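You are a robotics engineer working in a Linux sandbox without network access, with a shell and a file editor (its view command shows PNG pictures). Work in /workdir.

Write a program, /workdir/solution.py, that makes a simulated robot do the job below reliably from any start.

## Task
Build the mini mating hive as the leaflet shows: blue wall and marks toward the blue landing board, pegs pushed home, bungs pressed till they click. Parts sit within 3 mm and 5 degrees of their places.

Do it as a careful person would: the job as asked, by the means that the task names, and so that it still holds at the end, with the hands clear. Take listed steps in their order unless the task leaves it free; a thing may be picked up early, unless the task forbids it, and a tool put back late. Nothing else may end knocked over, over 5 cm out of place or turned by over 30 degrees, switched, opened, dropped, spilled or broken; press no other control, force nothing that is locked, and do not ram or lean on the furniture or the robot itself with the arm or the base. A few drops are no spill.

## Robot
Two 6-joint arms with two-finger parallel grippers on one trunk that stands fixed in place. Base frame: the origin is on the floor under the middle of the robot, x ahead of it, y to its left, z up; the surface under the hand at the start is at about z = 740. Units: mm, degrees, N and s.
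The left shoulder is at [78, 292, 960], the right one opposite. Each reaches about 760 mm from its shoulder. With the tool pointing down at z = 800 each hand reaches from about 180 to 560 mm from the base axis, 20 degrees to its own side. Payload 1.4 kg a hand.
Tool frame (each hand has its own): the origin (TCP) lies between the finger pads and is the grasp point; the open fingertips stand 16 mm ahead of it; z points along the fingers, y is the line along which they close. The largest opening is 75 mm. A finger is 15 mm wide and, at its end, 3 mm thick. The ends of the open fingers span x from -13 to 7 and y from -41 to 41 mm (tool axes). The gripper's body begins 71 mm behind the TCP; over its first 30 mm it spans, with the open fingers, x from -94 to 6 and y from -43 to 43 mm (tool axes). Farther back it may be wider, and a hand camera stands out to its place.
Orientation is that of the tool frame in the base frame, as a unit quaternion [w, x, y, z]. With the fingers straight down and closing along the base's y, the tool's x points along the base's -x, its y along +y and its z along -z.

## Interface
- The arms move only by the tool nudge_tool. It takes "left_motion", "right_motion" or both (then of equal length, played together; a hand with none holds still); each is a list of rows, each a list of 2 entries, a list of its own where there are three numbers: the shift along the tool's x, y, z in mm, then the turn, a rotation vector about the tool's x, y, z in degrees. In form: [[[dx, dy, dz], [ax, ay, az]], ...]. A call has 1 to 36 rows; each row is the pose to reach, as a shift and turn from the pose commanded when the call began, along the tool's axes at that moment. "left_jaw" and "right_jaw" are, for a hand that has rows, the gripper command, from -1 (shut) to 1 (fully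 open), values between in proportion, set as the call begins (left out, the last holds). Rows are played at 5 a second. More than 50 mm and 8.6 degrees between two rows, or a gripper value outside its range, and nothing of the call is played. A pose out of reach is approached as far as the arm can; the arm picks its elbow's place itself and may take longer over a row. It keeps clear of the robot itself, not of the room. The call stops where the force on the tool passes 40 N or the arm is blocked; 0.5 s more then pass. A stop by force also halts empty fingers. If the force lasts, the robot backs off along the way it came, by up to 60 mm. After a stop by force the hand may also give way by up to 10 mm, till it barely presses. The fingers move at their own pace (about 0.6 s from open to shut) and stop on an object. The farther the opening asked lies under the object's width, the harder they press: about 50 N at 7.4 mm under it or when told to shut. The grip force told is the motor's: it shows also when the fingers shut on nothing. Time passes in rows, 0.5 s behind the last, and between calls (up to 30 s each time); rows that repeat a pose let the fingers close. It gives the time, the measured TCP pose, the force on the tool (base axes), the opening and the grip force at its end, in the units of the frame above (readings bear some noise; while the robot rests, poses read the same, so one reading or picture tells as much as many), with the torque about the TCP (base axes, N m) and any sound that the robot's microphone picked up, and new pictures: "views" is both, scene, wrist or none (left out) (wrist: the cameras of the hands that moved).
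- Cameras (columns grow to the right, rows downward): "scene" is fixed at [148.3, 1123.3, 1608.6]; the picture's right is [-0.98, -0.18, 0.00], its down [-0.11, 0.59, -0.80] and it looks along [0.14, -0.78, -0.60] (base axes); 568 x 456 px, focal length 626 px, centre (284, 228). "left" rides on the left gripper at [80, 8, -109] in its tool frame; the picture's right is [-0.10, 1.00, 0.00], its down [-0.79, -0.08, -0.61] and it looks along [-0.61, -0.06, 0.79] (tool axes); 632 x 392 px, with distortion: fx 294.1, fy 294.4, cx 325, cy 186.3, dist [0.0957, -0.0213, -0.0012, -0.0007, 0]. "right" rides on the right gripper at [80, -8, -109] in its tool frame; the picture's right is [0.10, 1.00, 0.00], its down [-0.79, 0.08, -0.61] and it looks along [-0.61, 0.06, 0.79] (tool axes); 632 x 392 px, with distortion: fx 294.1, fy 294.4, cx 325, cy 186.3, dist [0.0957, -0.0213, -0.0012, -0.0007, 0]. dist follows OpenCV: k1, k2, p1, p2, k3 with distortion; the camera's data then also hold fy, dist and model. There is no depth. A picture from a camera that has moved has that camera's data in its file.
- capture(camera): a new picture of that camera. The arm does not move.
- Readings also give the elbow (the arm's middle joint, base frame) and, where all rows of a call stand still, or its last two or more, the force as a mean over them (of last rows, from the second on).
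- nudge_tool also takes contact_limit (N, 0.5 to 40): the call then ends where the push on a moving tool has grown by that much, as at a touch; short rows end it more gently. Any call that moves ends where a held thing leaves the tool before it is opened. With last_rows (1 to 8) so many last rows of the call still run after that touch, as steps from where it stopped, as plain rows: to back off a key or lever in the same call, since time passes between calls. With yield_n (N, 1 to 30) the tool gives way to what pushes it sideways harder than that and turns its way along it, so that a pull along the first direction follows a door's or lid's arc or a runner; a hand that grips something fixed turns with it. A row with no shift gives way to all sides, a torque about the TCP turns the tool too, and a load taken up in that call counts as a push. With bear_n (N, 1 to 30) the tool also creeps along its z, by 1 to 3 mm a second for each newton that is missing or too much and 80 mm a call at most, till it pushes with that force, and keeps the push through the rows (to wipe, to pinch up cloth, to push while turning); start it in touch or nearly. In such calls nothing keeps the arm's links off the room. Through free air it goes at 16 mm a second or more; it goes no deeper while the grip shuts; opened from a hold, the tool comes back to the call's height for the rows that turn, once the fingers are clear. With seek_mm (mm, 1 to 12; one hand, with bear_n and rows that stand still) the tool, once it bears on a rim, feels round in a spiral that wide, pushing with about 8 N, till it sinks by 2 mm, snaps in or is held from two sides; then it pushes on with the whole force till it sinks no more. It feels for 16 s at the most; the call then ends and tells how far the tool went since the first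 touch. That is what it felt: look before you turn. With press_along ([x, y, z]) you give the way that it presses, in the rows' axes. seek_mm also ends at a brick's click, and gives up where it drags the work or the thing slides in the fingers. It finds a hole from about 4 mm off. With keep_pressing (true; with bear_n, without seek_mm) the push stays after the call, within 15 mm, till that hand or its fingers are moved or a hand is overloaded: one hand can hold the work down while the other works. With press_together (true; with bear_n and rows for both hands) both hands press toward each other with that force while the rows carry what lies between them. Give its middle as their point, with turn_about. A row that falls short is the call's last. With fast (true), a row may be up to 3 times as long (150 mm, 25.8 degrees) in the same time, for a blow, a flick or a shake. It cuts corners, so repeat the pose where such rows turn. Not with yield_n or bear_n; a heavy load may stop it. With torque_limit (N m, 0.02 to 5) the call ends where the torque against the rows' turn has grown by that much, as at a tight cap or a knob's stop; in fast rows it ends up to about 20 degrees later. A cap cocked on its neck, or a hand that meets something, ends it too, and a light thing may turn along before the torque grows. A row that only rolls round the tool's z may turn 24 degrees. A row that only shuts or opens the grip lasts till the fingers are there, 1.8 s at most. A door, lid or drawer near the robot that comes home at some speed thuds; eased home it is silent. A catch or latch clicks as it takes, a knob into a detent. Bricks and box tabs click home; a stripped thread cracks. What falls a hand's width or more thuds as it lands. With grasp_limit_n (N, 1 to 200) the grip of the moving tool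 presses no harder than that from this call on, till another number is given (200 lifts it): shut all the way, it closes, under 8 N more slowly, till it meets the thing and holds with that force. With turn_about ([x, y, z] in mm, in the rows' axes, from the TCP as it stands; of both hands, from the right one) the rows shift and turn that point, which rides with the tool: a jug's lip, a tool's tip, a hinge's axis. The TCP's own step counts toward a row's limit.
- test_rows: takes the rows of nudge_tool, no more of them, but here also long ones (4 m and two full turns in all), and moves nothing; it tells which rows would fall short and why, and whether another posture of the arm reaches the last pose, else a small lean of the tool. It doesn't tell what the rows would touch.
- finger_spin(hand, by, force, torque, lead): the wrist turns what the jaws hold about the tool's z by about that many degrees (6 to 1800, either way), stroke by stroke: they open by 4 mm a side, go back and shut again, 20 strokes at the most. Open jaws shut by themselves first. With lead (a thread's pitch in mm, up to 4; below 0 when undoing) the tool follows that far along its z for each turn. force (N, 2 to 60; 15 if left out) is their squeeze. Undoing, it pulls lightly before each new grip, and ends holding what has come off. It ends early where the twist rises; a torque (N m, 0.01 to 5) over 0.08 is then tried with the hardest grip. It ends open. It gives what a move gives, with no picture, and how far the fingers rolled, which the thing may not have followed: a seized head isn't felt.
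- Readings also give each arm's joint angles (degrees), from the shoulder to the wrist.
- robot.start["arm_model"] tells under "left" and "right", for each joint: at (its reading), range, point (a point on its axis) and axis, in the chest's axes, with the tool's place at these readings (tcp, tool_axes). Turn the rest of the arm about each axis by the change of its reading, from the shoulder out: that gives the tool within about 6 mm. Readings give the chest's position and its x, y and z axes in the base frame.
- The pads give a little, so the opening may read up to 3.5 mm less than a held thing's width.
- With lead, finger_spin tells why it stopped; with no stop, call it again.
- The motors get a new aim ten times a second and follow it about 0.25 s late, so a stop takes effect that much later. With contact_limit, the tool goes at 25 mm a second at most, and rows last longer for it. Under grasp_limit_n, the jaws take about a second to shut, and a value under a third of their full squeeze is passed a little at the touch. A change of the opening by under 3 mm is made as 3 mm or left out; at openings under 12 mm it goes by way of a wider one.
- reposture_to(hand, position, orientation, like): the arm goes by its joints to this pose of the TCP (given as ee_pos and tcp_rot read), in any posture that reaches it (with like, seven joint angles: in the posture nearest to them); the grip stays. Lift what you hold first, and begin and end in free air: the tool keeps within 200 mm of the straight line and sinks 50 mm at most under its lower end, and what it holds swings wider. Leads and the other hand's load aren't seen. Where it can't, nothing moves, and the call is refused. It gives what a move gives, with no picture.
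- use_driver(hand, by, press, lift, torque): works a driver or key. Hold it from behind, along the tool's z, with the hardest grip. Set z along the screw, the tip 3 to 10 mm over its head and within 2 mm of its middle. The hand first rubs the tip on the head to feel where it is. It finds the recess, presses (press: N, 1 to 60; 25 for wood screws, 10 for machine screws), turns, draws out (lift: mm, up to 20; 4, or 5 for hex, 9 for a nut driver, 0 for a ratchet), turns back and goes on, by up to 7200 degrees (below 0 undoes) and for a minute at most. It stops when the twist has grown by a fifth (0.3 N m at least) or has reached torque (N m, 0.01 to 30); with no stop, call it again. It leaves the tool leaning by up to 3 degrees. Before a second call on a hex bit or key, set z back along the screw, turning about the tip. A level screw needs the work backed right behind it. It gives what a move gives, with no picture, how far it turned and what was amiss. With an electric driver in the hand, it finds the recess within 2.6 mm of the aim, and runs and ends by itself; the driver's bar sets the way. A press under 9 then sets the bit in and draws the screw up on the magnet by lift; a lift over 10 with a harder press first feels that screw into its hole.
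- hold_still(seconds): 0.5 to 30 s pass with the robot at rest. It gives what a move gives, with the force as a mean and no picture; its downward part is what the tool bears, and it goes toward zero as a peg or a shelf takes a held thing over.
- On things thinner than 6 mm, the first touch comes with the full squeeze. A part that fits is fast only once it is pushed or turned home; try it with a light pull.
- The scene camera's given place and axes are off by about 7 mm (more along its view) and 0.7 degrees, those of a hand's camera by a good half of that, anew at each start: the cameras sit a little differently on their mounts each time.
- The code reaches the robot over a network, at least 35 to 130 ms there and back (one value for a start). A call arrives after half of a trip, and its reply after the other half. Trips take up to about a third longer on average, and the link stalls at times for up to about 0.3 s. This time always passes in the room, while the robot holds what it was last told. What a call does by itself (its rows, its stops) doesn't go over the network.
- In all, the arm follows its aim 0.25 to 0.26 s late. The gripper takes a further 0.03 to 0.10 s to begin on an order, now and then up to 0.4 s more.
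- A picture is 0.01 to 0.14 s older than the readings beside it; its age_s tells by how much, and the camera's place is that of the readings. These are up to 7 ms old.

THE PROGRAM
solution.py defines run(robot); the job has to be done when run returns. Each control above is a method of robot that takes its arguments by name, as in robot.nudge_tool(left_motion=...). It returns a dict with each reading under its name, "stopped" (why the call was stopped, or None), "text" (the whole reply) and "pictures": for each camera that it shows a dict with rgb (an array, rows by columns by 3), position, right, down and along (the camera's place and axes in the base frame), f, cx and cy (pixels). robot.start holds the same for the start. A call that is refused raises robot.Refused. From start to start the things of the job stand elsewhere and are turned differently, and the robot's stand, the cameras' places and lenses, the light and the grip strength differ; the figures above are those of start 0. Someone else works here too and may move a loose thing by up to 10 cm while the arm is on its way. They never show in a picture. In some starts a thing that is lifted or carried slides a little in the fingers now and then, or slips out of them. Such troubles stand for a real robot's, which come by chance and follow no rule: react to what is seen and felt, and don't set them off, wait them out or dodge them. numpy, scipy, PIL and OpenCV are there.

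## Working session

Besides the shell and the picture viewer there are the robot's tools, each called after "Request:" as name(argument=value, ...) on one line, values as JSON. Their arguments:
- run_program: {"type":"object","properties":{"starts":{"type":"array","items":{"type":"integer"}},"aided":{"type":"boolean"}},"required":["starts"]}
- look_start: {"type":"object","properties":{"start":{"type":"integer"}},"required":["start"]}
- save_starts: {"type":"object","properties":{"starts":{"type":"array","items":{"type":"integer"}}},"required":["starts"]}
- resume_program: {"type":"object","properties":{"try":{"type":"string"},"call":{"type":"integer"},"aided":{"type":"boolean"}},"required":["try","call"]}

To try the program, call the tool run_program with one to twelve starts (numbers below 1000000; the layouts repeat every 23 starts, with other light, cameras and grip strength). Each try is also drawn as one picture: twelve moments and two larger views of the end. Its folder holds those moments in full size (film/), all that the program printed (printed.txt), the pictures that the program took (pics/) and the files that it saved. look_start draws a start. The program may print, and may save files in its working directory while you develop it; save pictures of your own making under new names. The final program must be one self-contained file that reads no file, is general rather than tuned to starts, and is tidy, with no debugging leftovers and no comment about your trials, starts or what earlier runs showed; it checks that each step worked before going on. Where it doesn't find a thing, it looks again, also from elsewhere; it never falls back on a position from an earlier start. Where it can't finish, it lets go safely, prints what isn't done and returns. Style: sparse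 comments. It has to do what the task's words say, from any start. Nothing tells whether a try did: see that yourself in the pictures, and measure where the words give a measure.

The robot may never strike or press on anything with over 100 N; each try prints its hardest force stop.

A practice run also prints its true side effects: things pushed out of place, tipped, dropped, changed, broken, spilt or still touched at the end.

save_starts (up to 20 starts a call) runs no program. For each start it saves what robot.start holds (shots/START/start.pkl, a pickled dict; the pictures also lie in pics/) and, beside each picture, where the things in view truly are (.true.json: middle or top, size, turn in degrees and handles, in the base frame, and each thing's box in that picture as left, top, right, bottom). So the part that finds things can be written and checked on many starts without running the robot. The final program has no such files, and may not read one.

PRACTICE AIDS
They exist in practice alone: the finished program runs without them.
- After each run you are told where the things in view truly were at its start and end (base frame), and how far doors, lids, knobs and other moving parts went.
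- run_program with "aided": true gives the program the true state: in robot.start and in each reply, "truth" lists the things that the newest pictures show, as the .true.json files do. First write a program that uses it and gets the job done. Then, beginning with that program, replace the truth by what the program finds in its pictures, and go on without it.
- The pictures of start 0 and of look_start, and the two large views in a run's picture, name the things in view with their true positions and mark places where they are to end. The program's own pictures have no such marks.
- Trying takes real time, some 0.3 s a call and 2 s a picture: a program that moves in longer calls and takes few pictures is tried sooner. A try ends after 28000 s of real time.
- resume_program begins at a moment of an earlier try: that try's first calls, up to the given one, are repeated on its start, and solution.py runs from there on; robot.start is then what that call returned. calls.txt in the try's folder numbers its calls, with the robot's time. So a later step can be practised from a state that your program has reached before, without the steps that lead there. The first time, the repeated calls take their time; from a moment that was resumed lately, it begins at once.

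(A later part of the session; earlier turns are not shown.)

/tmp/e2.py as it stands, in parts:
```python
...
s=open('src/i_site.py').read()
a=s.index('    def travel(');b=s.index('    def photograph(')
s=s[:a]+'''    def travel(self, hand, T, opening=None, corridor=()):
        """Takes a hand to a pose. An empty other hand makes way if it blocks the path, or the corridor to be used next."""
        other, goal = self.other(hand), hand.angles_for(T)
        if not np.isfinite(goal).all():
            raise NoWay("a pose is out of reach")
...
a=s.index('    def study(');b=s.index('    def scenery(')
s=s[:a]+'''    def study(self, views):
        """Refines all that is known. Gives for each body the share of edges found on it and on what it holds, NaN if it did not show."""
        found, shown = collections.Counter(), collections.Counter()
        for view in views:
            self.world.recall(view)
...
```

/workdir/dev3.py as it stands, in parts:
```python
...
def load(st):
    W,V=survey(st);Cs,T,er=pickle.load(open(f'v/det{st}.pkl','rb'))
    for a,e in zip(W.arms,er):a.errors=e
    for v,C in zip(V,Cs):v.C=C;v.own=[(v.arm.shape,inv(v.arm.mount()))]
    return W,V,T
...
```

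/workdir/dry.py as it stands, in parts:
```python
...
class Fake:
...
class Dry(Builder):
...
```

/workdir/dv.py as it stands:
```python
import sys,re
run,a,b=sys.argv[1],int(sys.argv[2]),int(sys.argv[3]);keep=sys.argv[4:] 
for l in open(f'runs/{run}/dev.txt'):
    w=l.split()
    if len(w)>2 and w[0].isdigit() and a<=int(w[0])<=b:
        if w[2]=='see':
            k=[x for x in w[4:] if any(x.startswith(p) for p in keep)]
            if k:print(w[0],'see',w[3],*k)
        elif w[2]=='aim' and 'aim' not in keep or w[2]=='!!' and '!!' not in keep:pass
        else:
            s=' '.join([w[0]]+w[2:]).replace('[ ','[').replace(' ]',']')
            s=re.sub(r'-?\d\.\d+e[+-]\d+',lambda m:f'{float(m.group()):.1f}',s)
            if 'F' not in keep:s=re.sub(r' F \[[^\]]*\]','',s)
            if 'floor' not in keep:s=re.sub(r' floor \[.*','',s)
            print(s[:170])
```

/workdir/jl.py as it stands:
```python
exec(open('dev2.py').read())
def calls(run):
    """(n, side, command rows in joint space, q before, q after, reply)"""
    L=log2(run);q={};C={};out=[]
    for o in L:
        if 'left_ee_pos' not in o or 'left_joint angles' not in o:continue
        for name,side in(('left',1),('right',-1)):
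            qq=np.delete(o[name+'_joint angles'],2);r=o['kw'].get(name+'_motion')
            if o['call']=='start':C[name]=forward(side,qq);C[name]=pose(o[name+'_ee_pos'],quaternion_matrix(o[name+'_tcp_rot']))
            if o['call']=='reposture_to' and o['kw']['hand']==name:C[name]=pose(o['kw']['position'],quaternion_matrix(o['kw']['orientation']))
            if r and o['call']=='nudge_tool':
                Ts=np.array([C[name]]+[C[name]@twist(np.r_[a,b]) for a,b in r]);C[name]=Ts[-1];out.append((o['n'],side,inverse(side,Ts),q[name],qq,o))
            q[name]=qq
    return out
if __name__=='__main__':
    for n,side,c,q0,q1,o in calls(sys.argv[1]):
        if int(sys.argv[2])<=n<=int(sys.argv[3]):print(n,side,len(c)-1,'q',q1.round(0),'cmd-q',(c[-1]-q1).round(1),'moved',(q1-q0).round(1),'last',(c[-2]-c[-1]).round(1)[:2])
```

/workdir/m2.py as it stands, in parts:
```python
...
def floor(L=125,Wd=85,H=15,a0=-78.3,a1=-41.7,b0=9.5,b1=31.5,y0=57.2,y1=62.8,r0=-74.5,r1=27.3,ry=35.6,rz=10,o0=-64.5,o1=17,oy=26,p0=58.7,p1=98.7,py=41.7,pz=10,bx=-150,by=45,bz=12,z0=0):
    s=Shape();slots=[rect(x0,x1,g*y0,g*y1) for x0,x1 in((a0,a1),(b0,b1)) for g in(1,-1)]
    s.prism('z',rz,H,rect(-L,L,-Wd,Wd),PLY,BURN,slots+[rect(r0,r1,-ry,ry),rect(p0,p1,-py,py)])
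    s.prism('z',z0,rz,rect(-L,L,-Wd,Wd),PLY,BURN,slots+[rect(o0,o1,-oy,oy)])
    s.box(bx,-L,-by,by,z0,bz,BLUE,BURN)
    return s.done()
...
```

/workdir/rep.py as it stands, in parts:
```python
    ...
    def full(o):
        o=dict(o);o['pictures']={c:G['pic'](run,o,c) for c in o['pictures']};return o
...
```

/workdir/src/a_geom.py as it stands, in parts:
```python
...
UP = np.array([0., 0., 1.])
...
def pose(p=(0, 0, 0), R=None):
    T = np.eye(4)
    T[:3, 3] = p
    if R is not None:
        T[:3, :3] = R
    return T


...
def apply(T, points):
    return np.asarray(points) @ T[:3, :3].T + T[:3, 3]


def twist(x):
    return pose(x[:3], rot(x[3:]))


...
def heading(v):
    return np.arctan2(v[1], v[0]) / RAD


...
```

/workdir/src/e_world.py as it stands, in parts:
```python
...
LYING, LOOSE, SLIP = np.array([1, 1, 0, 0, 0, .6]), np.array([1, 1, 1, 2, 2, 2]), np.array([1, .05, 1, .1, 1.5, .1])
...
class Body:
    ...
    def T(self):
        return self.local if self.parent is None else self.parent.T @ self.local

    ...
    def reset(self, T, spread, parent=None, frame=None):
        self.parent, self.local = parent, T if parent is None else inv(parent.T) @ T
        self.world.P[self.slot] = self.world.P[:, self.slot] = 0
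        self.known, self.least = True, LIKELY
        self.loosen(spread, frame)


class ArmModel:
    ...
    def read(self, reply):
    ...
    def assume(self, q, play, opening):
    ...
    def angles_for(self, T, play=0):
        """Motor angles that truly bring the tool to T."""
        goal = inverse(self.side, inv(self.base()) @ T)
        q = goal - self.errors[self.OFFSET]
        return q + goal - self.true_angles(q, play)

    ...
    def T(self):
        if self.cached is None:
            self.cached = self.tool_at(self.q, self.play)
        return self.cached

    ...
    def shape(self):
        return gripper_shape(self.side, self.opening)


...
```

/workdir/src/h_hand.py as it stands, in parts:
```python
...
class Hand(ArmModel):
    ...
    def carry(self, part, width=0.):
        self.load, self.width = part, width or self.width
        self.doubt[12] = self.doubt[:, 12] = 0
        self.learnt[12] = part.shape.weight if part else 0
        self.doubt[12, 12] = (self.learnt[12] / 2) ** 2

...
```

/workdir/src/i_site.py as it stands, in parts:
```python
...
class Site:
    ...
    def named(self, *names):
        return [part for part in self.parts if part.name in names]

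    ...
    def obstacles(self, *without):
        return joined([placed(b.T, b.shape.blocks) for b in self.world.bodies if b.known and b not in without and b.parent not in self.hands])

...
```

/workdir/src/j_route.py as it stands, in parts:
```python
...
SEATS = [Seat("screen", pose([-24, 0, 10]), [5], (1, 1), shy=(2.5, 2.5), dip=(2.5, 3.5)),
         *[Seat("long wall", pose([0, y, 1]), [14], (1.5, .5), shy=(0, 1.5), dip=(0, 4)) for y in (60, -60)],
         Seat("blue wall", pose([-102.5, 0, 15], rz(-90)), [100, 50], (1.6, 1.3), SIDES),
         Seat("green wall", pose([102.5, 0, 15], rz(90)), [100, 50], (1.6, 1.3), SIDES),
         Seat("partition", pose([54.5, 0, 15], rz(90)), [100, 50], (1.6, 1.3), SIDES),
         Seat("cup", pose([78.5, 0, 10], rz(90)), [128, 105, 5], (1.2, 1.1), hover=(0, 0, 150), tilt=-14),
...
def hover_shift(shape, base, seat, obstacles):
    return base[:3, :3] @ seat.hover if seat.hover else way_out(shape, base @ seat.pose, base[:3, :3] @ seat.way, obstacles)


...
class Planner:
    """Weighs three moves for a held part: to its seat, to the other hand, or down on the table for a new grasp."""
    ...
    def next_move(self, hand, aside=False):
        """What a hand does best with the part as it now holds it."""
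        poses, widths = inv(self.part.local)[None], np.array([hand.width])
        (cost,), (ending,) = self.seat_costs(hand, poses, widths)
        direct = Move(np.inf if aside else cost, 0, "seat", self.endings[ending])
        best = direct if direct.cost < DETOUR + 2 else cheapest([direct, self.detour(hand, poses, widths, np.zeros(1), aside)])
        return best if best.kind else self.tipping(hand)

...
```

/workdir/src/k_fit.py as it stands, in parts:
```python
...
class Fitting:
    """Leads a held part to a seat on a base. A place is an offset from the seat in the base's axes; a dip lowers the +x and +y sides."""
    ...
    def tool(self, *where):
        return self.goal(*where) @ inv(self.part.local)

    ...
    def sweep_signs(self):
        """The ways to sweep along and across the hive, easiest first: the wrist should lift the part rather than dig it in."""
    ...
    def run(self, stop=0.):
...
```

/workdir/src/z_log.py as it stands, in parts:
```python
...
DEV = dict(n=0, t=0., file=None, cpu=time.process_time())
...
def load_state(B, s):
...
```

```bash
cd /workdir; cat > cpl.py <<'E'
# cp(run, n): a Dry builder in the state of a checkpoint
exec(open('dry.py').read().split("if __name__")[0])
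def cp(run,n):
    B=Dry(Fake(int(run.split('start')[1])%23));load_state(B,pickle.load(open(f'runs/{run}/cp{n}.pk','rb')));DEV.update(file=sys.stdout);return B
E
cat > x1.py <<'E'
exec(open('cpl.py').read())
B=cp('023_start11',89);h=B.hands[0];seat=B.unfilled[0];part=B.named('long wall')[0]
print(B.floor.T[:3,3],heading(B.floor.T[:3,0]),part.T[:3,3],[b.T[:3,3].round() for b in B.bases])
pl=Planner(B,part,seat,B.unfilled)
q=np.array([-14,62,31,80,88,70.]);h.assume(q,np.zeros(6),4.2);part.reset(h.T@twist(np.array([16.8,-.2,99.8,-179.9,-.1,.6])),LOOSE,h);h.carry(part,5)
m=pl.next_move(h);print(m)
F=Fitting(B,h,B.floor,seat._replace(pose=seat.pose@m.details[1]))
print(hover_shift(part.shape,B.floor.T,seat,B.obstacles(part)),F.sweep_signs())
for z in (0,15,30,45,60):
  for d in (-4,0,4):print(z,d,h.angles_for(F.tool(z*UP,(0,d))))
E
python3 x1.py
```

```text
[444.55  15.7  740.  ] -89.55171975986501 [571.34 363.54 749.77] [array([445.,  16., 740.]), array([473., 372., 740.]), array([ 579., -235.,  740.]), array([276.,  26., 740.])]
Move(cost=np.float64(1.9258191823016793), grasp=0, kind='seat', details=(0, array([[1., 0., 0., 0.],
       [0., 1., 0., 0.],
       [0., 0., 1., 0.],
       [0., 0., 0., 1.]])))
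[ 0.  0. 25.] (array([1, 1]), array([1, 1]))
0 -4 [ 27.42  52.03  61.41  63.53  91.26 117.99]
0 0 [ 26.43  58.82  48.58  73.15  89.42 117.02]
0 4 [ 25.51  69.94  27.2   87.07  87.7  116.  ]
15 -4 [ 27.4   51.37  59.16  66.43  91.26 117.97]
15 0 [ 26.42  58.6   45.6   76.36  89.42 117.  ]
15 4 [ 25.5   74.4   14.76  95.05  87.7  115.99]
30 -4 [ 27.38  50.93  56.54  69.49  91.26 117.95]
30 0 [ 26.4   58.72  41.95  79.88  89.42 116.99]
30 4 [ 25.48    nan    nan    nan    nan 115.97]
45 -4 [ 27.37  50.73  53.49  72.74  91.26 117.94]
45 0 [ 26.38  59.35  37.35  83.86  89.42 116.97]
45 4 [ 25.47    nan    nan    nan    nan 115.96]
60 -4 [ 27.35  50.83  49.91  76.22  91.26 117.92]
60 0 [ 26.37  60.82  31.06  88.67  89.42 116.95]
60 4 [ 25.45    nan    nan    nan    nan 115.94]
```

```bash
cd /workdir; python3 dv.py 023_start8 41 266 bun '!!' | cut -c1-150 | grep -v "see" | head -120
```

```text
42 search wall rack 0.79 False [491. 357. 740.] [0. 0. -73.]
42 search frame rack 0.75 False [459. -188. 740.] [-0. -0. -95.]
42 search lid 0.88 False [361. 380. 740.] [-0. -0. -90.]
42 search cover 0.9 False [337. -225. 740.] [0. 0. -88.]
42 search cup 0.78 False [656. -403. 740.] [0. 0. 27.]
42 search ladder 0.65 False [649. -330. 740.] [-0. -0. -178.]
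42 search screen 0.93 False [330. 187. 740.] [0. 0. 96.]
42 search small rack 0.68 False [343. 79. 740.] [-0. -0. -95.]
42 search yellow slide 0.85 False [324. 81. 749.] [1. -1. -95.]
42 search white slide 0.81 False [369. 77. 750.] [1. -1. -95.]
42 search bung 0.85 False [407. 84. 754.] [10. -45. -27.]
42 search bung 0.87 False [590. 211. 756.] [-99. 7. -65.]
42 search peg 0.89 False [401. -392. 740.] [2. 0. -144.]
42 search peg 0.83 False [317. -43. 750.] [-1. -0. 105.]
42 CHECKPOINT 0 cpu 65 rss 287
42 aside bung
42 pick bung left lay 37.0 lean -32 w 33.0 [-0. -16. -6. -24. 24. 88.]
47 at grasp [0.4 -2.3 0.2 0.3 0. -0.1] 63.0
48 at grasp [0.3 0.8 0.3 0. 0. 0.1] 63.0
49 width 27.6 33.0 4.7
52 TROUBLE Mislaid('the bung is not where it was thought to be')
52 find bung
61 search bung 0.7 True [587. 214. 758.] [-4. 99. 64.]
61 moved by [0.7 1.1]
61 pick bung left lay 34.3 lean -20 w 33.0 [-5. 15. -6. 19. 26. -70.]
67 at grasp [-0.7 -2. -0.6 0.2 -0.1 0.1] 47.5
68 at grasp [-0.5 -2. -0.5 0.2 -0.1 -0.3] 47.5
69 at grasp [0.4 -0.3 -0.3 0.1 0. 0.] 47.5
70 width 29.7 33.0 4.7
71 !! stopped in row 5 (left hand): the held thing left the tool; the commanded pose is now the measured one ['stopped in row 5 (left hand): the held 
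71 TROUBLE Trouble('the left arm stopped in row 5 (left hand): the held thing left the tool; the commanded pose is now the measured one')
72 DROPPED bung
72 find bung
82 search bung 0.71 True [588. 215. 758.] [34. 96. 77.]
82 moved by [7.9 28.9]
82 pick bung left lay 35.7 lean -32 w 33.0 [4. 13. -10. 28. 20. -105.]
85 shifted bung [-1.6 0.4 -3.7 0. 1.8 1.]
88 at grasp [-1.1 -1.2 0.5 0.2 -0.1 -0.1] 50.5
89 width 0.0 33.0 0.1
92 TROUBLE Mislaid('the bung is not where it was thought to be')
92 find bung
100 search bung 0.76 True [601. 228. 757.] [-102. 9. -75.]
100 moved by [22.2 2.3]
100 pick bung left lay 35.9 lean -26 w 33.0 [6. -17. -10. -28. 20. 105.]
106 at grasp [-0.1 2.2 0.1 -0.2 0.2 0.2] 49.0
107 at grasp [0.4 1.1 -0.7 -0.1 0.2 -0.1] 49.0
108 width 25.5 33.0 8.8
111 TROUBLE Mislaid('the bung is not where it was thought to be')
111 find bung
120 search bung 0.71 True [605. 221. 758.] [-66. 64. -11.]
120 moved by [1.2 0.7]
120 pick bung left lay 33.7 lean -20 w 33.0 [-13. -4. -10. -5. 30. 18.]
125 at grasp [0.3 1.7 -0.1 -0.2 -0. 0.2] 60.0
126 at grasp [-0.9 -2.2 -0.6 0.2 -0.1 -0.2] 60.0
127 at grasp [-0.4 -1.1 -0.7 0.1 -0. 0.] 60.0
128 width 18.6 33.0 8.8
131 TROUBLE Mislaid('the bung is not where it was thought to be')
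131 find bung
140 search bung 0.73 True [603. 232. 758.] [-95. 11. -41.]
140 moved by [10.7 16.5]
140 pick bung left lay 36.9 lean -26 w 33.0 [-6. -19. -6. -19. 26. 70.]
145 at grasp [-1.4 -0.4 -0.4 0.2 -0.1 0.1] 61.5
146 width 26.7 33.0 6.9
149 TROUBLE Mislaid('the bung is not where it was thought to be')
149 aside bung
149 pick bung left lay 10.5 lean 0 w 33.0 [16. 12. 21. 47. -144. 13.]
154 at grasp [1.2 0.3 0.7 -0.2 0.2 0.1] 55.0
155 !! stopped in row 1 (left hand): the held thing left the tool; the commanded pose is now the measured one ['stopped in row 1 (left hand): the held
155 width 0.0 33.0 38.8
159 TROUBLE Mislaid('the bung is not where it was thought to be')
159 find bung
168 search small rack 0.77 True [338. 80. 740.] [-0. -0. -93.]
168 moved by [4.1 2.]
168 search bung 0.74 True [407. 75. 755.] [-33. -68. 136.]
168 moved by [9.8 40.4]
168 pick bung left lay 11.7 lean 0 w 33.0 [-13. -18. 17. -144. -74. -39.]
174 at grasp [1.4 0.7 1.7 -0.1 0.2 0.3] 42.5
175 at grasp [-1.2 -0.6 -1.5 0.1 -0.1 -0.4] 42.5
176 at grasp [-1. -0.6 -0.4 0.1 -0.2 -0.2] 42.5
177 width 0.0 33.0 38.9
180 TROUBLE Mislaid('the bung is not where it was thought to be')
180 find bung
188 search bung 0.7 True [401. 85. 755.] [39. -44. 66.]
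188 moved by [11.5 21.8]
188 pick bung right lay 13.2 lean 0 w 33.0 [21. -7. 17. -24. -148. -6.]
194 at grasp [0.3 -0.1 1.4 -0.1 -0.1 0.2] 42.5
195 width 0.0 33.0 26.2
198 TROUBLE Mislaid('the bung is not where it was thought to be')
198 find bung
207 search bung 0.73 True [401. 85. 755.] [54. -13. 3.]
207 moved by [1.1 1.1]
207 pick bung right lay 17.5 lean 14 w 33.0 [16. 12. 21. 47. -144. 13.]
215 at grasp [1.4 0.2 -0.5 0. 0.3 -0.] 46.0
216 !! stopped in row 1 (right hand): the held thing left the tool; the commanded pose is now the measured one ['stopped in row 1 (right hand): the he
216 width 0.0 33.0 5.2
220 TROUBLE Mislaid('the bung is not where it was thought to be')
220 find bung
230 search bung 0.7 True [398. 87. 755.] [26. -52. 79.]
230 moved by [1. 1.1]
230 pick bung right lay 13.0 lean 0 w 33.0 [11. -15. 24. -69. -136. -19.]
236 at grasp [0.2 -0.5 0. 0.3 -0.1 -0.3] 42.5
237 width 0.0 33.0 35.2
240 TROUBLE Mislaid('the bung is not where it was thought to be')
240 find bung
249 search small rack 0.7 True [332. 79. 740.] [-0. -0. -91.]
249 moved by [3.5 1.8]
249 search bung 0.65 True [395. 91. 755.] [-11. -76. 144.]
249 moved by [0.7 0.9]
249 pick bung right lay 13.1 lean 0 w 33.0 [-7. -5. 26. -166. -54. -22.]
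254 shifted bung [0.3 0.8 -0.7 5.3 -3.1 0.9]
256 at grasp [0. -0.5 -0.4 -0.1 0.2 0.1] 42.5
257 width 30.9 33.0 50.0
259 in hand [2.2 0.1 25.9 164.7 53.6 23.9]
259 move bung right lay 9.7
260 q right [-20. 66. 50. 71. 73. 62.]
261 shifted bung [-0.2 -0. -0.7 -0.1 0.4 0.1]
261 in hand [1.3 -0.1 28.4 164.8 53.5 24.3]
262 lowered -0.1 [1.5 -1.4 -0.1] [-0.4 -0.5 0.1]
266 CHECKPOINT 0 cpu 204 rss 287
266 pick screen left seat 0.9 lean 0 w 7.6 [21. 0. 24. 180. 0. 0.]
```

```bash
cd /workdir; cat pv.py; python3 pv.py 023_start8 44:l 46:l 52:l 151:l 153:l 159:l
```

```text
# pv.py RUN call:cam[:x0,y0,x1,y1] ... -> v/a.png
exec(open('dev2.py').read())
run=sys.argv[1];L={o['n']:o for o in log2(run)};ims=[]
for a in sys.argv[2:]:
    w=a.split(':');n=int(w[0]);cam={'l':'left','r':'right','s':'scene'}[w[1]]
    while cam not in L[n]['pictures']:n-=1
    im=pic(run,L[n],cam);im=im['rgb'] if isinstance(im,dict) else im;im=im[:,:,::-1]
    if len(w)>2:x0,y0,x1,y1=map(int,w[2].split(','));im=im[y0:y1,x0:x1]
    s=min(760/im.shape[1],480/im.shape[0]);im=cv2.resize(im,None,fx=s,fy=s,interpolation=cv2.INTER_CUBIC);cv2.putText(im,f'{n}{w[1]}',(5,20),0,.7,(0,255,255),2)
    ims.append(np.pad(im,((0,480-im.shape[0]),(0,760-im.shape[1]),(0,0))))
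if len(ims)>1 and len(ims)%2:ims.append(ims[0]*0)
cv2.imwrite('v/a.png',ims[0] if len(ims)==1 else np.vstack([np.hstack(ims[r:r+2]) for r in range(0,len(ims),2)]))
```

View /workdir/v/a.png

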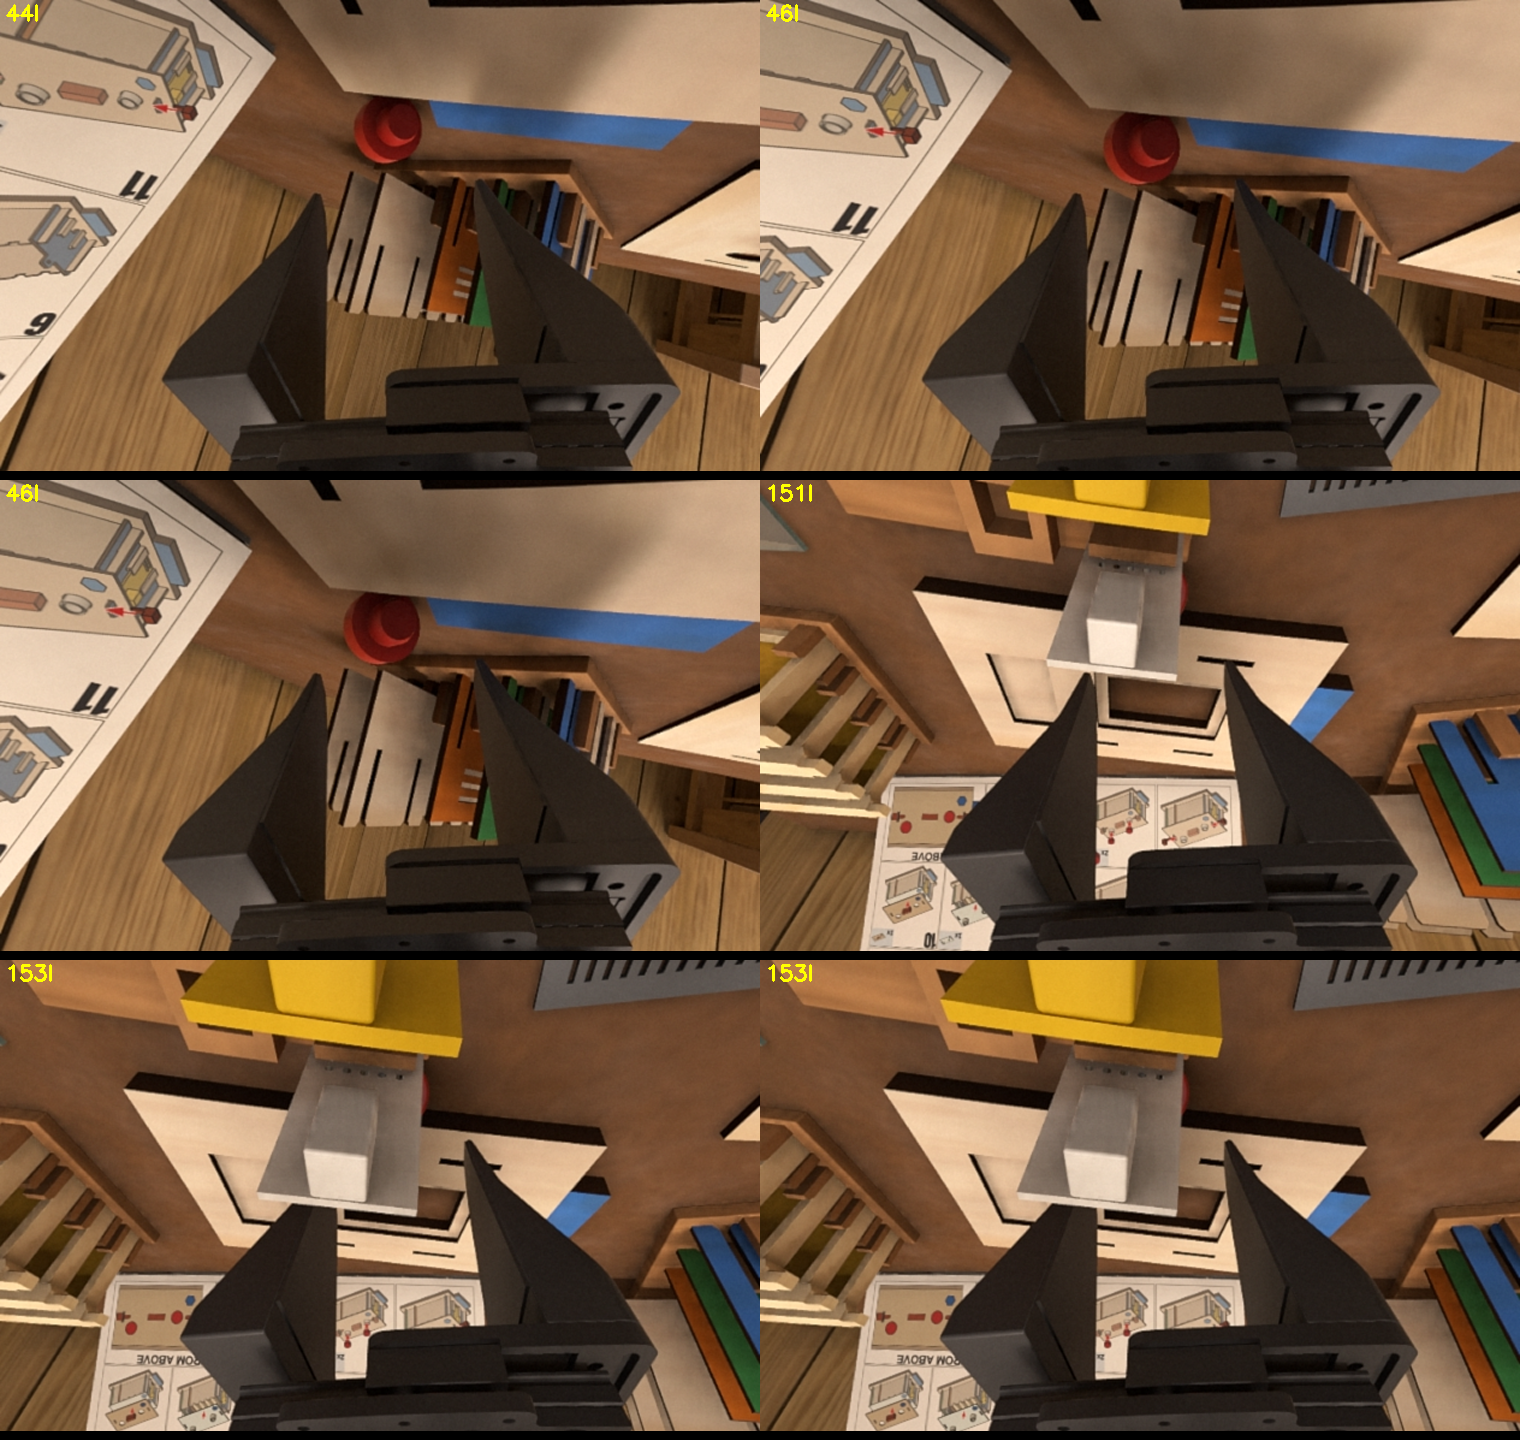

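```bash
cd /workdir; python3 dv.py 023_start9 107 120 yel '!!' | cut -c1-150; echo; python3 dv.py 023_start3 57 116 '!!' | cut -c1-150; echo;  python3 dv.py 023_start2 76 123 '!!' | cut -c1-150; echo; python3 dv.py 023_start3 727 775 '!!' | cut -c1-150
```

```text
107 aside yellow slide
107 pick yellow slide left tip 37.1 lean 0 w 40.0 [0. 8. 74. 91. 91. -52.]
109 see l yel:90/119
111 see l yel:89/176
113 at grasp [0.2 -1.2 -0.4 0. -0.1 -0.2] 62.0
114 width 39.0 40.0 58.7
116 see l yel:90/202
116 in hand [60.3 0.3 43.2 -89.8 -90.2 53.3]
116 move yellow slide left None inf
116 TROUBLE Trouble('there is no place for the yellow slide')
118 move yellow slide left None inf
118 TROUBLE Trouble('there is no place for the yellow slide')
120 move yellow slide left None inf
120 TROUBLE Trouble('there is no place for the yellow slide')

57 aside white slide
57 pick white slide right lay 30.2 lean -8 w 40.0 [0. 12. 72. 80. -80. 62.]
59 shifted white slide [-5.1 0.4 0.7 -0.4 -0.7 0.8]
61 shifted white slide [-3. 0.7 -0.3 0.1 0. -0.1]
63 surprise 92 [0.2 1.8 -0.2] [0 1 1 1 0 0]
63 at grasp [0.5 9.2 -9.4 -1.8 0.1 0.1] 64.0
68 at grasp [0.6 7.5 -4. -1.8 0.1 0.2] 64.0
69 at grasp [0.5 2.9 -1.3 -0.7 0.1 -0.] 64.0
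70 at grasp [0.3 -8.1 8.7 1.8 -0. -0.2] 64.0
73 surprise 115 [-0.1 0.4 -3. 1.2 0.4 -0.4] [1 1 1 1 1 1]
75 !! stopped in row 6 (right hand): the force on the tool passed its limit at 40 N (the readings are from after the stop); the commanded pose is now 
75 TROUBLE Trouble('the right arm stopped in row 6 (right hand): the force on the tool passed its limit at 40 N (the readings are from after the stop)
75 pick white slide right lay 30.9 lean 14 w 40.0 [0. 8. 71. 80. 80. -62.]
78 TROUBLE Mislaid('the white slide is not where it was thought to be')
78 find white slide
88 search white slide 0.92 True [573. -48. 743.] [24. -97. -123.]
88 moved by [3. 8.2]
88 pick white slide right lay 30.1 lean -8 w 40.0 [0. 8. 71. 80. -80. 62.]
92 surprise 119 [0.7 0.5 1.] [0 1 1 1 0 0]
93 shifted white slide [-0.5 -0.9 -0.6 0.2 -0. 0.4]
96 surprise 314 [-1.8 -0.5 -1.1 -0.1 0.1] [0 1 1 1 1 1]
98 at grasp [0.5 4.7 -2.4 -0.7 -0. -0.] 51.5
99 at grasp [0.3 -1.7 1. 0.3 -0.1 -0.1] 51.5
100 at grasp [0.6 15.4 -18.6 -3.4 0.1 -0.1] 51.5
103 at grasp [-0.9 1.7 2.6 -0.2 -0.2 -0.] 51.5
104 at grasp [-0.7 3.3 -2.5 -0.4 -0. 0.2] 51.5
105 at grasp [-0.3 0.4 -2.4 -0.1 0.1 -0.2] 51.5
106 width 39.6 40.0 4.2
108 width 38.8
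109 shifted
109 in hand [-68.7 -1.2 27.4 -76.9 79.3 -60.5]
109 move white slide right lay 24.4
110 q right [-22. 54. 67. 51. 89. 59.]
111 in hand [-68.7 -1.2 27.6 -76.7 79.6 -60.2]
112 lowered 1.8 [0.4 -0.9 1.6] [-0.2 0. -0.1]
116 aside yellow slide
116 pick yellow slide right lay 12.2 lean 0 w 40.0 [0. 9. 78. 80. 80. -62.]

77 aside white slide
77 find white slide
85 search white slide 0.96 True [617. 12. 742.] [26. -95. -121.]
85 moved by [0.9 0.1]
85 pick white slide right lay 35.4 lean -32 w 40.0 [0. 13. 93. 80. -80. 62.]
93 at grasp [-1.9 0.3 0.5 -0.1 -0.1 0.2] 57.5
94 at grasp [1.4 -0.3 -0.3 -0. 0. -0.3] 57.5
95 width 2.3 40.0 19.8
98 TROUBLE Mislaid('the white slide is not where it was thought to be')
98 find white slide
107 search white slide 0.86 True [631. 18. 758.] [-17. -98. -73.]
107 moved by [10.7 52.4]
107 pick white slide right lay 25.6 lean 0 w 3.0 [19. 0. 55. 127. 0. -127.]
113 at grasp [0.5 0.8 -0.9 -0.1 0.1 -0.2] 12.5
114 width 2.2 3.0 51.1
116 in hand [54.3 -0.2 20.5 -128.7 -0.3 125.6]
116 move white slide right lay 25.1
117 q right [-7. 26. 136. -17. 95. -84.]
118 in hand [54.2 -0.2 20.7 -129. -0.2 125.3]
119 lowered -0.2 [0.2 -0.4 -0.4] [0.2 -0.2 -0.1]
123 CHECKPOINT 0 cpu 85 rss 286
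123 pick screen left seat 0.6 lean 0 w 7.6 [4. -0. 24. -180. 0. 0.]

727 DONE peg
727 CHECKPOINT 17 cpu 137 rss 295
727 pick peg left lay 9.1 lean 0 w 20.0 [-8. 0. 27. 0. 180. 0.]
733 at grasp [1.3 0.2 0.9 0.1 0.3 -0.1] 42.0
734 width 19.2 20.0 52.8
736 in hand [-9.3 -0.0 26.2 0.1 178.9 0.1]
736 move peg left lay 8.4
737 q left [-19. 16. 136. 28. 92. -69.]
738 in hand [-10.2 -0.1 26.9 0.2 178.1 0.3]
739 lowered -0.8 [1.1 -0.9 -0.9] [-0.1 -0.2 0.1]
743 pick peg left seat 1.8 lean 0 w 20.0 [-10. 0. 23. 178. 0. -23.]
748 at grasp [-0.3 1.2 0.9 -0.2 -0.2 0.] 42.0
749 width 19.2 20.0 53.1
751 in hand [14.8 -0.1 19.4 -178.8 0.3 19.6]
751 move peg left lay 8.4
752 q left [-7. 9. 145. 19. 100. 54.]
753 in hand [14.9 -0.1 19.4 -178.8 0.3 19.7]
754 lowered -0.1 [0.3 -0.4 -0.1] [0.1 -0.1 -0.1]
758 pick peg left seat 1.8 lean 0 w 20.0 [-10. 0. 23. 178. 0. -23.]
763 at grasp [-0.5 0.5 -0.4 -0.1 0. -0.] 42.0
764 width 18.8 20.0 53.6
766 in hand [14.9 0.1 20.1 178.8 -0.0 -20.7]
766 move peg left lay 8.7
767 q left [-2. 8. 146. 18. 80. -50.]
768 in hand [14.7 0.1 20.2 178.9 -0.1 -19.8]
769 lowered -0.2 [-0.5 -0.6 -0.2] [0.1 0.2 -0.2]
773 pick peg left seat 2.3 lean 0 w 20.0 [-9. 0. 27. 178. 0. -23.]
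```

```bash
cd /workdir; python3 dv.py 023_start10 350 450 lad fra '!!' | cut -c1-190
```

```text
350 see rlrr frar:69/1238 fra5:86/183 fra6:92/181 fra7:80/235 fra8:62/206 lad:71/565
350 search ladder 0.65 True [389. -465. 741.] [-0. -0. -117.]
350 moved by [0.6 0.3]
350 pick ladder right seat 2.3 lean 0 w 4.0 [28. -0. 106. -178. 0. 23.]
352 see r frar:57/208 fra5:49/61 fra6:89/46 lad:82/169
354 see r frar:50/202 fra5:53/57 fra6:80/44 lad:81/192
355 at grasp [-0. -1.1 -0.5 0.2 -0. 0.] 26.0
356 width 2.9 4.0 59.7
358 see r frar:67/39 fra6:78/9 lad:78/167
358 in hand [0.4 0.5 109.4 178.1 -0.1 -23.6]
358 move ladder right seat 0.5
361 q right [33. 32. 58. 78. 98. 31.]
363 see lr frar:93/525 fra5:96/135 fra6:96/160 fra7:92/138 fra8:95/56 lad:60/330
363 see lr frar:93/395 fra5:99/95 fra6:93/117 fra7:95/98 fra8:92/51 lad:57/286
363 in hand [0.8 0.1 108.8 178.2 0.2 -23.8]
365 see lr frar:94/342 fra5:98/88 fra6:95/104 fra7:95/87 fra8:92/40 lad:62/229
365 see lr frar:92/381 fra5:98/87 fra6:95/111 fra7:93/97 fra8:96/52 lad:63/289
365 in hand [0.7 0. 108.9 178.3 0.2 -23.9]
365 line 130.9 [0.7 1. 130.9] [0.1 0. -0.1]
367 see lr frar:93/342 fra5:98/88 fra6:96/103 fra7:94/84 fra8:95/39 lad:67/222
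367 in hand [0.7 -0. 109. 178.3 0.2 -23.9]
367 line 130.7 [-0.7 0.3 130.5] [0.1 0.4 -0.]
368 ENTER ladder 126 try 0 ok 118.2 [-0.3 0.3 118.] [-0.3 0. -0.]
370 see lr frar:90/604 fra5:95/132 fra6:94/158 fra7:96/159 fra8:94/78 lad:50/252
370 see lr frar:90/450 fra5:95/94 fra6:93/112 fra7:97/120 fra8:91/70 lad:54/240
370 in hand [0.9 -0.1 108.8 178.3 0.3 -23.9]
370 line 99.4 [0.8 0.1 99.3] [0.1 -0.1 -0.2]
372 see lr frar:92/421 fra5:96/93 fra6:96/116 fra7:94/110 fra8:93/60 lad:59/196
372 see lr frar:94/435 fra5:96/91 fra6:95/119 fra7:96/114 fra8:97/69 lad:63/234
372 in hand [0.8 -0.1 108.7 178.3 0.3 -23.9]
372 line 100.1 [-0.3 1.4 99.8] [0.5 0.2 0.1]
373 ENTER ladder 95 try 0 ok 88.0 [0. -0.3 87.9] [-0.2 -0. 0.2]
374 lowered 2.3 [-0.4 -0.3 2.3] [-0. 0. 0.2]
375 lowered 2.3 [-0.1 0.2 2.3] [0. -0.1 0.2]
376 pressed 4 2.2 [-0.3 0.3 2.2] [0. -0. 0.2]
377 pressed 8 1.9 [-0.1 0. 1.8] [-0. -0.1 0.2]
381 see lr frar:90/873 fra5:92/170 fra6:94/171 fra7:94/197 fra8:93/225 lad:41/100
381 see lr frar:89/637 fra5:97/116 fra6:93/123 fra7:94/145 fra8:93/163 lad:52/82
381 shifted ladder [2. 0.6 0.9 -0.9 2.6 5.7]
381 deviation [4. 6.5] [-1. -1.3 1.1 3.8 1.7 -174.1] 0.0
381 pick ladder right lay 17.0 lean 14 w 4.0 [-22. 0. 105. -174. 0. 47.]
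384 see r frar:82/388 fra5:88/130 fra6:89/116 fra7:91/70 lad:21/82
384 see r frar:83/254 fra5:89/82 fra6:89/76 fra7:90/51 lad:29/85
384 TROUBLE Mislaid('the ladder is not where it was thought to be')
384 find ladder
394 see rllr frar:87/881 fra5:90/241 fra6:92/194 fra7:93/151 fra8:88/185 lad:62/186
394 search ladder 0.69 True [433. -68. 754.] [-0. 0. -179.]
394 moved by [0.8 1.2]
394 deviation [1. 0.3] [-0.0 -0.7 0.7 -0.1 0.0 -179.7] 0.0
394 DONE ladder
394 CHECKPOINT 8 cpu 150 rss 290
394 pick frame right seat 2.3 lean 0 w 18.0 [-40. 0. 79. 0. 150. 0.]
396 see r frar:73/795 fra5:82/193 fra6:76/211 fra7:80/134 fra8:90/109 lad:80/15
398 see r frar:69/943 fra5:80/219 fra6:76/225 fra7:78/148 fra8:89/120
399 at grasp [0.6 0.1 -0.2 0.2 -0.1 -0.2] 31.0
400 width 17.0 18.0 60.1
402 see r frar:79/677 fra5:84/188 fra6:85/227 fra7:73/201 fra8:73/128
402 in hand [4.6 0.6 89. 0.2 -150. 0.5]
402 move frame right seat 0.7
403 !! stopped in row 8 (right hand): the held thing left the tool; the commanded pose is now the measured one ['stopped in row 8 (right hand): the held thing left the to
403 TROUBLE Trouble('the right arm stopped in row 8 (right hand): the held thing left the tool; the commanded pose is now the measured one')
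404 DROPPED frame
404 find frame
415 see rlrr frar:82/1660 fra5:92/213 fra6:95/315 fra7:84/770 fra8:10/1219 lad:66/86
415 search small rack 0.29 True [244. 12. 740.] [0. 0. -80.]
415 search frame 0.41 True [249. -152. 750.] [56. 86. 88.]
449 see rlrrllllllllrrrrrrrr frar:83/4164 fra5:92/606 fra6:95/771 fra7:86/1716 fra8:13/2896 lad:73/245
449 search frame 0.37 False [253. -147. 751.] [62. 78. 88.]
449 TROUBLE Trouble('the frame was not found')
449 find frame
```

```bash
cd /workdir; rm -f v/a.png; python3 pv.py 023_start10 407:r 409:l 412:r 415:r; cat runs/023_start10/printed.txt | tail -30 | cut -c1-250; python3 dv.py 023_start10 450 507 fra '!!' | cut -c1-190
```

```text
seated 8 failed ['frame', 'frame', 'frame'] cpu 230
458 see rlrl frar:84/1165 fra5:96/114 fra6:98/215 fra7:85/578 fra8:10/1222
458 search small rack 0.24 True [245. 12. 740.] [0. 0. -80.]
458 search frame 0.25 True [258. -139. 749.] [63. 75. 79.]
497 see rlrlllllllllllrrrrrrrrr frar:83/3850 fra5:91/547 fra6:93/755 fra7:87/1563 fra8:12/3182
497 search frame 0.34 False [253. -149. 750.] [59. 82. 89.]
497 TROUBLE Trouble('the frame was not found')
497 find frame
505 see rlrr frar:81/1141 fra5:94/89 fra6:98/193 fra7:82/602 fra8:10/1269
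505 search small rack 0.28 True [245. 11. 740.] [0. 0. -80.]
505 search frame 0.82 True [252. -150. 764.] [-66. 62. -40.]
505 moved by [87.1 93.7]
505 TROUBLE Trouble('the frame cannot be grasped')
505 TROUBLE Trouble('the frame cannot be grasped')
505 TROUBLE Trouble('the frame cannot be grasped')
505 FAIL frame gave up
507 TROUBLE Trouble('the frame cannot be grasped')
507 TROUBLE Trouble('the frame cannot be grasped')
507 TROUBLE Trouble('the frame cannot be grasped')
507 TROUBLE Trouble('the frame cannot be grasped')
507 TROUBLE Trouble('the frame cannot be grasped')
507 TROUBLE Trouble('the frame cannot be grasped')
507 FAIL frame gave up
507 TROUBLE Trouble('the frame cannot be grasped')
507 TROUBLE Trouble('the frame cannot be grasped')
507 TROUBLE Trouble('the frame cannot be grasped')
507 TROUBLE Trouble('the frame cannot be grasped')
507 TROUBLE Trouble('the frame cannot be grasped')
507 TROUBLE Trouble('the frame cannot be grasped')
507 FAIL frame gave up
```

View /workdir/v/a.png

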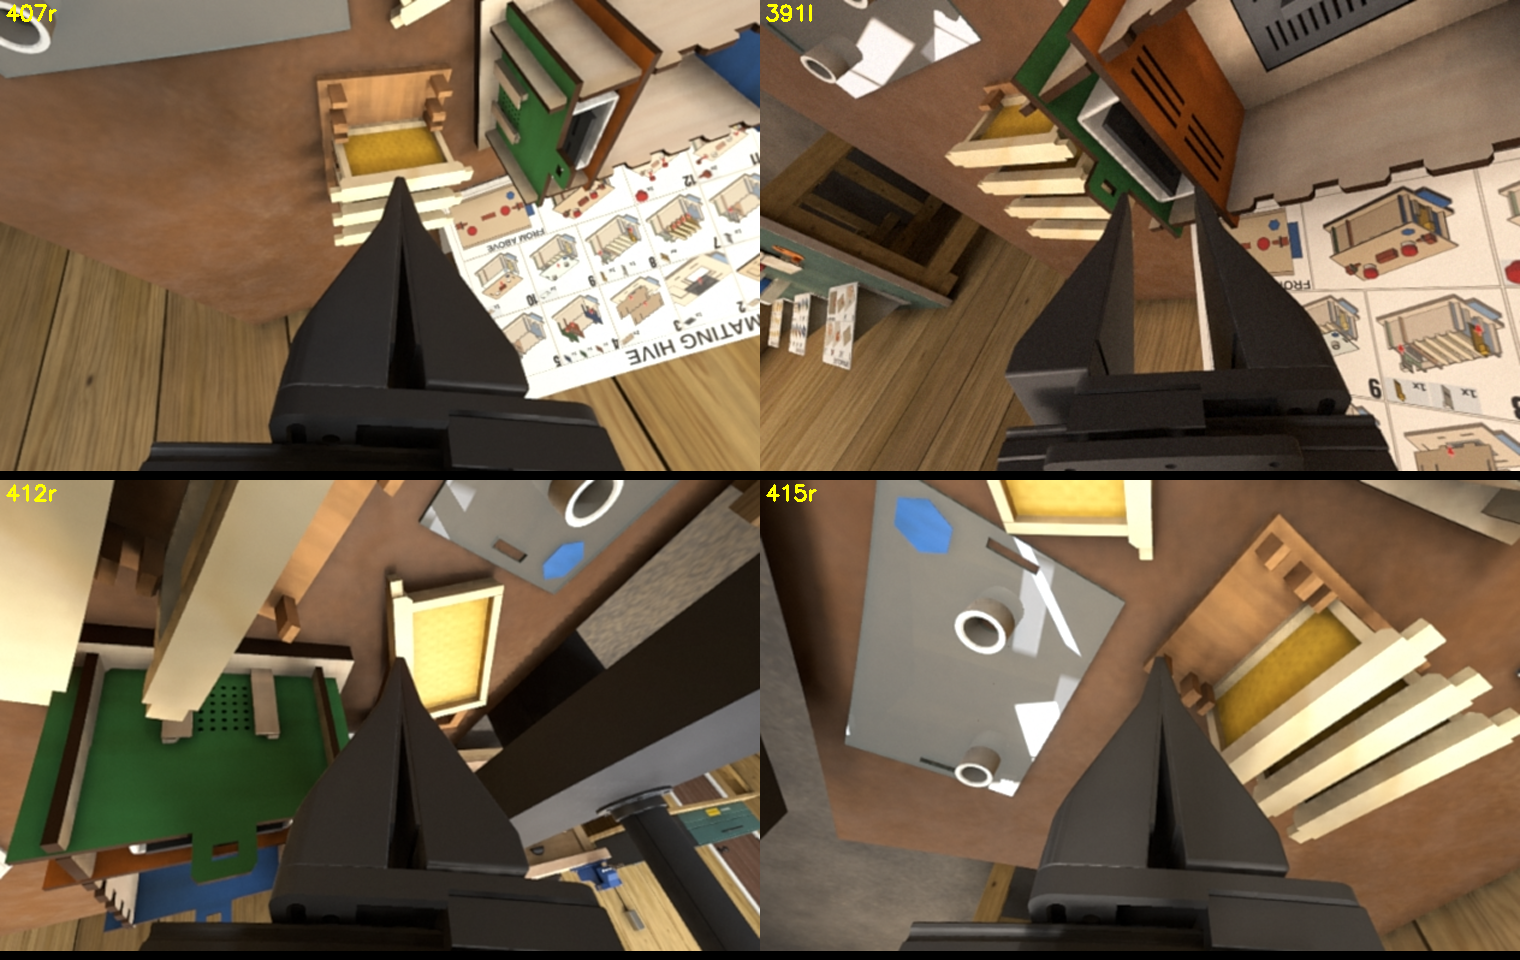

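```bash
cd /workdir; grep -H -E "left the tool|thud|slipped by|moved by|shifted" runs/02[0-3]*/dev.txt | python3 -c "
import sys,re
for l in sys.stdin:
    f,r=l.split(':',1);w=r.split();nums=[float(x) for x in re.findall(r'-?\d+\.\d*(?:e[+-]\d+)?',r[11:])]
    if 'shifted' in r and max(map(abs,nums))<4 or 'moved by' in r and nums[0]<4:continue
    print(f[5:-8],' '.join(w)[:110])
"
```

```text
022_start14 610 1183 !! stopped in row 1 (left hand): the held thing left the tool; the commanded pose is now the measured
022_start14 611 1186 !! None ['heard: thud, thud']
023_start0 119 266 slipped by [2.4 0.4]
023_start0 813 1605 moved by [36.4 25.3]
023_start1 60 159 moved by [10.6 32.7]
023_start1 70 190 !! stopped in row 1 (right hand): the held thing left the tool; the commanded pose is now the measured 
023_start1 83 218 moved by [33.3 78.2]
023_start1 100 261 shifted bung [-0.2 -8.7 1.8 -0.7 3.1 2.3]
023_start1 141 344 slipped by [0.6 0.4]
023_start1 272 617 shifted cup [ 4.9 -0.6 -4.4 0. 4.1 -0.3]
023_start1 275 628 shifted cup [-4.3 -0.2 1.4 0.1 0.3 -0.2]
023_start1 342 763 shifted frame [ 9.6 4.6 -6.8 3. -5.3 -0.3]
023_start1 403 881 shifted frame [-7. 0.1 -3.9 0.3 3.9 -0.1]
023_start1 413 904 slipped by [12.2 11.6]
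023_start10 143 313 slipped by [1.4 0.2]
023_start10 381 795 shifted ladder [ 2. 0.6 0.9 -0.9 2.6 5.7]
023_start10 403 857 !! stopped in row 8 (right hand): the held thing left the tool; the commanded pose is now the measured
023_start10 403 857 TROUBLE Trouble('the right arm stopped in row 8 (right hand): the held thing left the tool; the comman
023_start10 505 1150 moved by [87.1 93.7]
023_start2 107 259 moved by [10.7 52.4]
023_start2 166 390 slipped by [14.2 17.7]
023_start3 59 153 shifted white slide [-5.1 0.4 0.7 -0.4 -0.7 0.8]
023_start3 109 259 shifted floor [-0.2 5.4 0. 0. 0. 0. ]
023_start3 175 392 slipped by [1.3 0.4]
023_start4 58 142 shifted bung [ 0. 3. -4.5 -2.2 -2.1 -0. ]
023_start4 69 176 moved by [29.2 0.1]
023_start4 883 1724 shifted bung [-0.3 0.5 -6.1 -1.9 -0.9 -0.2]
023_start5 57 139 shifted peg [ 2.3 -4.6 -1.6 0.2 -1.2 2.5]
023_start6 67 188 shifted bung [ 0.5 -0.4 3.7 5.4 -2.1 -0.4]
023_start6 685 1392 moved by [64.1 35.1]
023_start6 695 1416 shifted peg [-0.3 -1.2 4.5 -5. 0.5 0. ]
023_start6 786 1604 shifted bung [ 0. 0.6 5.8 -5.5 -0.2 -1.3]
023_start7 128 285 shifted long wall [-14.1 0. -10.1 -0.1 8. 0.1]
023_start7 158 364 slipped by [10.4 9.7]
023_start7 187 418 shifted wall rack [5.6 8.2 0. 0. 0. 3.1]
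023_start8 71 191 !! stopped in row 5 (left hand): the held thing left the tool; the commanded pose is now the measured o
023_start8 71 191 TROUBLE Trouble('the left arm stopped in row 5 (left hand): the held thing left the tool; the commanded
023_start8 82 214 moved by [ 7.9 28.9]
023_start8 100 268 moved by [22.2 2.3]
023_start8 140 379 moved by [10.7 16.5]
023_start8 155 425 !! stopped in row 1 (left hand): the held thing left the tool; the commanded pose is now the measured 
023_start8 168 453 moved by [4.1 2. ]
023_start8 168 453 moved by [ 9.8 40.4]
023_start8 188 512 moved by [11.5 21.8]
023_start8 216 596 !! stopped in row 1 (right hand): the held thing left the tool; the commanded pose is now the measured
023_start8 254 712 shifted bung [ 0.3 0.8 -0.7 5.3 -3.1 0.9]
023_start8 358 920 shifted long wall [-0.3 0.6 -9.4 0.2 0.1 0. ]
023_start8 696 1570 shifted yellow slide [ 2.2 -7.4 0.5 2.8 0.3 4.2]
023_start8 716 1614 shifted white slide [-0.3 -1.5 0.8 7.2 -0.5 4.2]
023_start9 91 227 shifted bung [ 1.3 0.5 -5.1 0.6 0.4 -0.9]
```

```bash
cd /workdir; python3 jl.py 023_start3 58 75 | grep -v " 1 q" | cut -c1-150; cat > x1.py <<'E'
exec(open('cpl.py').read())
B=cp('023_start9',126)
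part=B.named('yellow slide')[0];seat=next(s for s in SEATS if s.name==part.name);h=B.hands[0]
pl=Planner(B,part,seat,B.unfilled);print(pl.free_spots, h.load and h.load.name)
im=np.full((700,1300,3),255,np.uint8)
def px(p):return np.round(np.c_[650-p[:,1],800-p[:,0]]).astype(np.int32)
cv2.polylines(im,[px(B.outline)],True,(0,0,0))
for b in B.world.bodies[1:]:
    cv2.polylines(im,[cv2.convexHull(px(apply(b.T,b.shape.vertices)))],True,(0,0,200) if b in B.small_parts else (200,0,0));cv2.putText(im,b.name,tuple(px(b.T[None,:3,3])[0].tolist()),0,.4,(0,0,0))
for T,c in pl.free_spots:cv2.circle(im,tuple(px(T[None,:3,3])[0].tolist()),5,(0,150,0),-1)
cv2.imwrite('v/a.png',im)
E
rm -f v/a.png; python3 x1.py
```

```text
58 -1 21 q [31. 64. 42. 59. 92. 96.] cmd-q [ 0.1  1.1 -0.3 -0.   0.7  1. ] moved [ 57.6  39.8 -68.   17.2   1.  104.5] last [0. 0.]
60 -1 7 q [30. 69. 37. 61. 92. 96.] cmd-q [-0.4  1.8 -2.   1.2 -0.6 -0.5] moved [-0.9  5.2 -4.7  1.5 -0.6 -0.5] last [0. 0.]
62 -1 5 q [30. 71. 34. 62. 92. 96.] cmd-q [ 0.4  1.7 -2.2  1.3  0.7  1. ] moved [ 0.4  1.6 -3.2  1.5  0.3  0.2] last [0. 0.]
63 -1 8 q [30. 74. 31. 59. 92. 96.] cmd-q [-0.4  1.7  0.4 -0.8  0.6  0.9] moved [-0.4  3.5 -2.7 -3.   0.1  0.1] last [0. 0.]
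65 -1 7 q [30. 71. 33. 63. 92. 96.] cmd-q [ 0.4 -2.1  0.3  0.8 -0.1  0.1] moved [ 0.3 -3.5  1.4  4.1  0.  -0.1] last [0. 0.]
67 -1 5 q [30. 73. 29. 65. 92. 97.] cmd-q [-0.   1.  -0.1  0.1  0.5  0.9] moved [-0.2  2.2 -4.7  2.   0.3  0.3] last [0. 0.]
68 -1 8 q [30. 75. 30. 59. 92. 96.] cmd-q [-0.5  2.2 -2.   0.7 -0.7 -1. ] moved [-0.2  2.4  1.6 -5.6 -0.4 -0.1] last [0. 0.]
69 -1 5 q [30. 76. 30. 60. 92. 96.] cmd-q [-0.1  1.6 -1.2  1.2  0.  -0.8] moved [ 0.2  0.6 -0.7  1.2  0.1 -0.2] last [0. 0.]
70 -1 4 q [30. 77. 30. 62. 92. 96.] cmd-q [ 0.  -1.3  0.7  0.   0.1  0.1] moved [-0.1  0.8  0.4  1.2 -0.1  0. ] last [0. 0.]
71 -1 9 q [30. 72. 29. 65. 92. 97.] cmd-q [ 0.3 -2.2 -0.1  0.2  0.4  0.7] moved [ 0.4 -4.6 -1.2  3.1  0.5  0.5] last [0. 0.]
73 -1 5 q [30. 74. 29. 65. 91. 95.] cmd-q [-0.5  2.  -4.4  1.8 -0.3 -1.2] moved [-0.5  1.6  0.5  0.5 -1.1 -1.7] last [0. 0.]
75 -1 6 q [30. 74. 30. 67. 92. 95.] cmd-q [-0.4  1.4 -5.   0.6  1.1 -1. ] moved [-0.1 -2.   0.5  0.2  0.2 -0.4] last [0. 0.]Traceback (most recent call last):
  File "/workdir/x1.py", line 2, in <module>
    B=cp('023_start9',126)
  File "<string>", line 4, in cp
FileNotFoundError: [Errno 2] No such file or directory: 'runs/023_start9/cp126.pk'
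```

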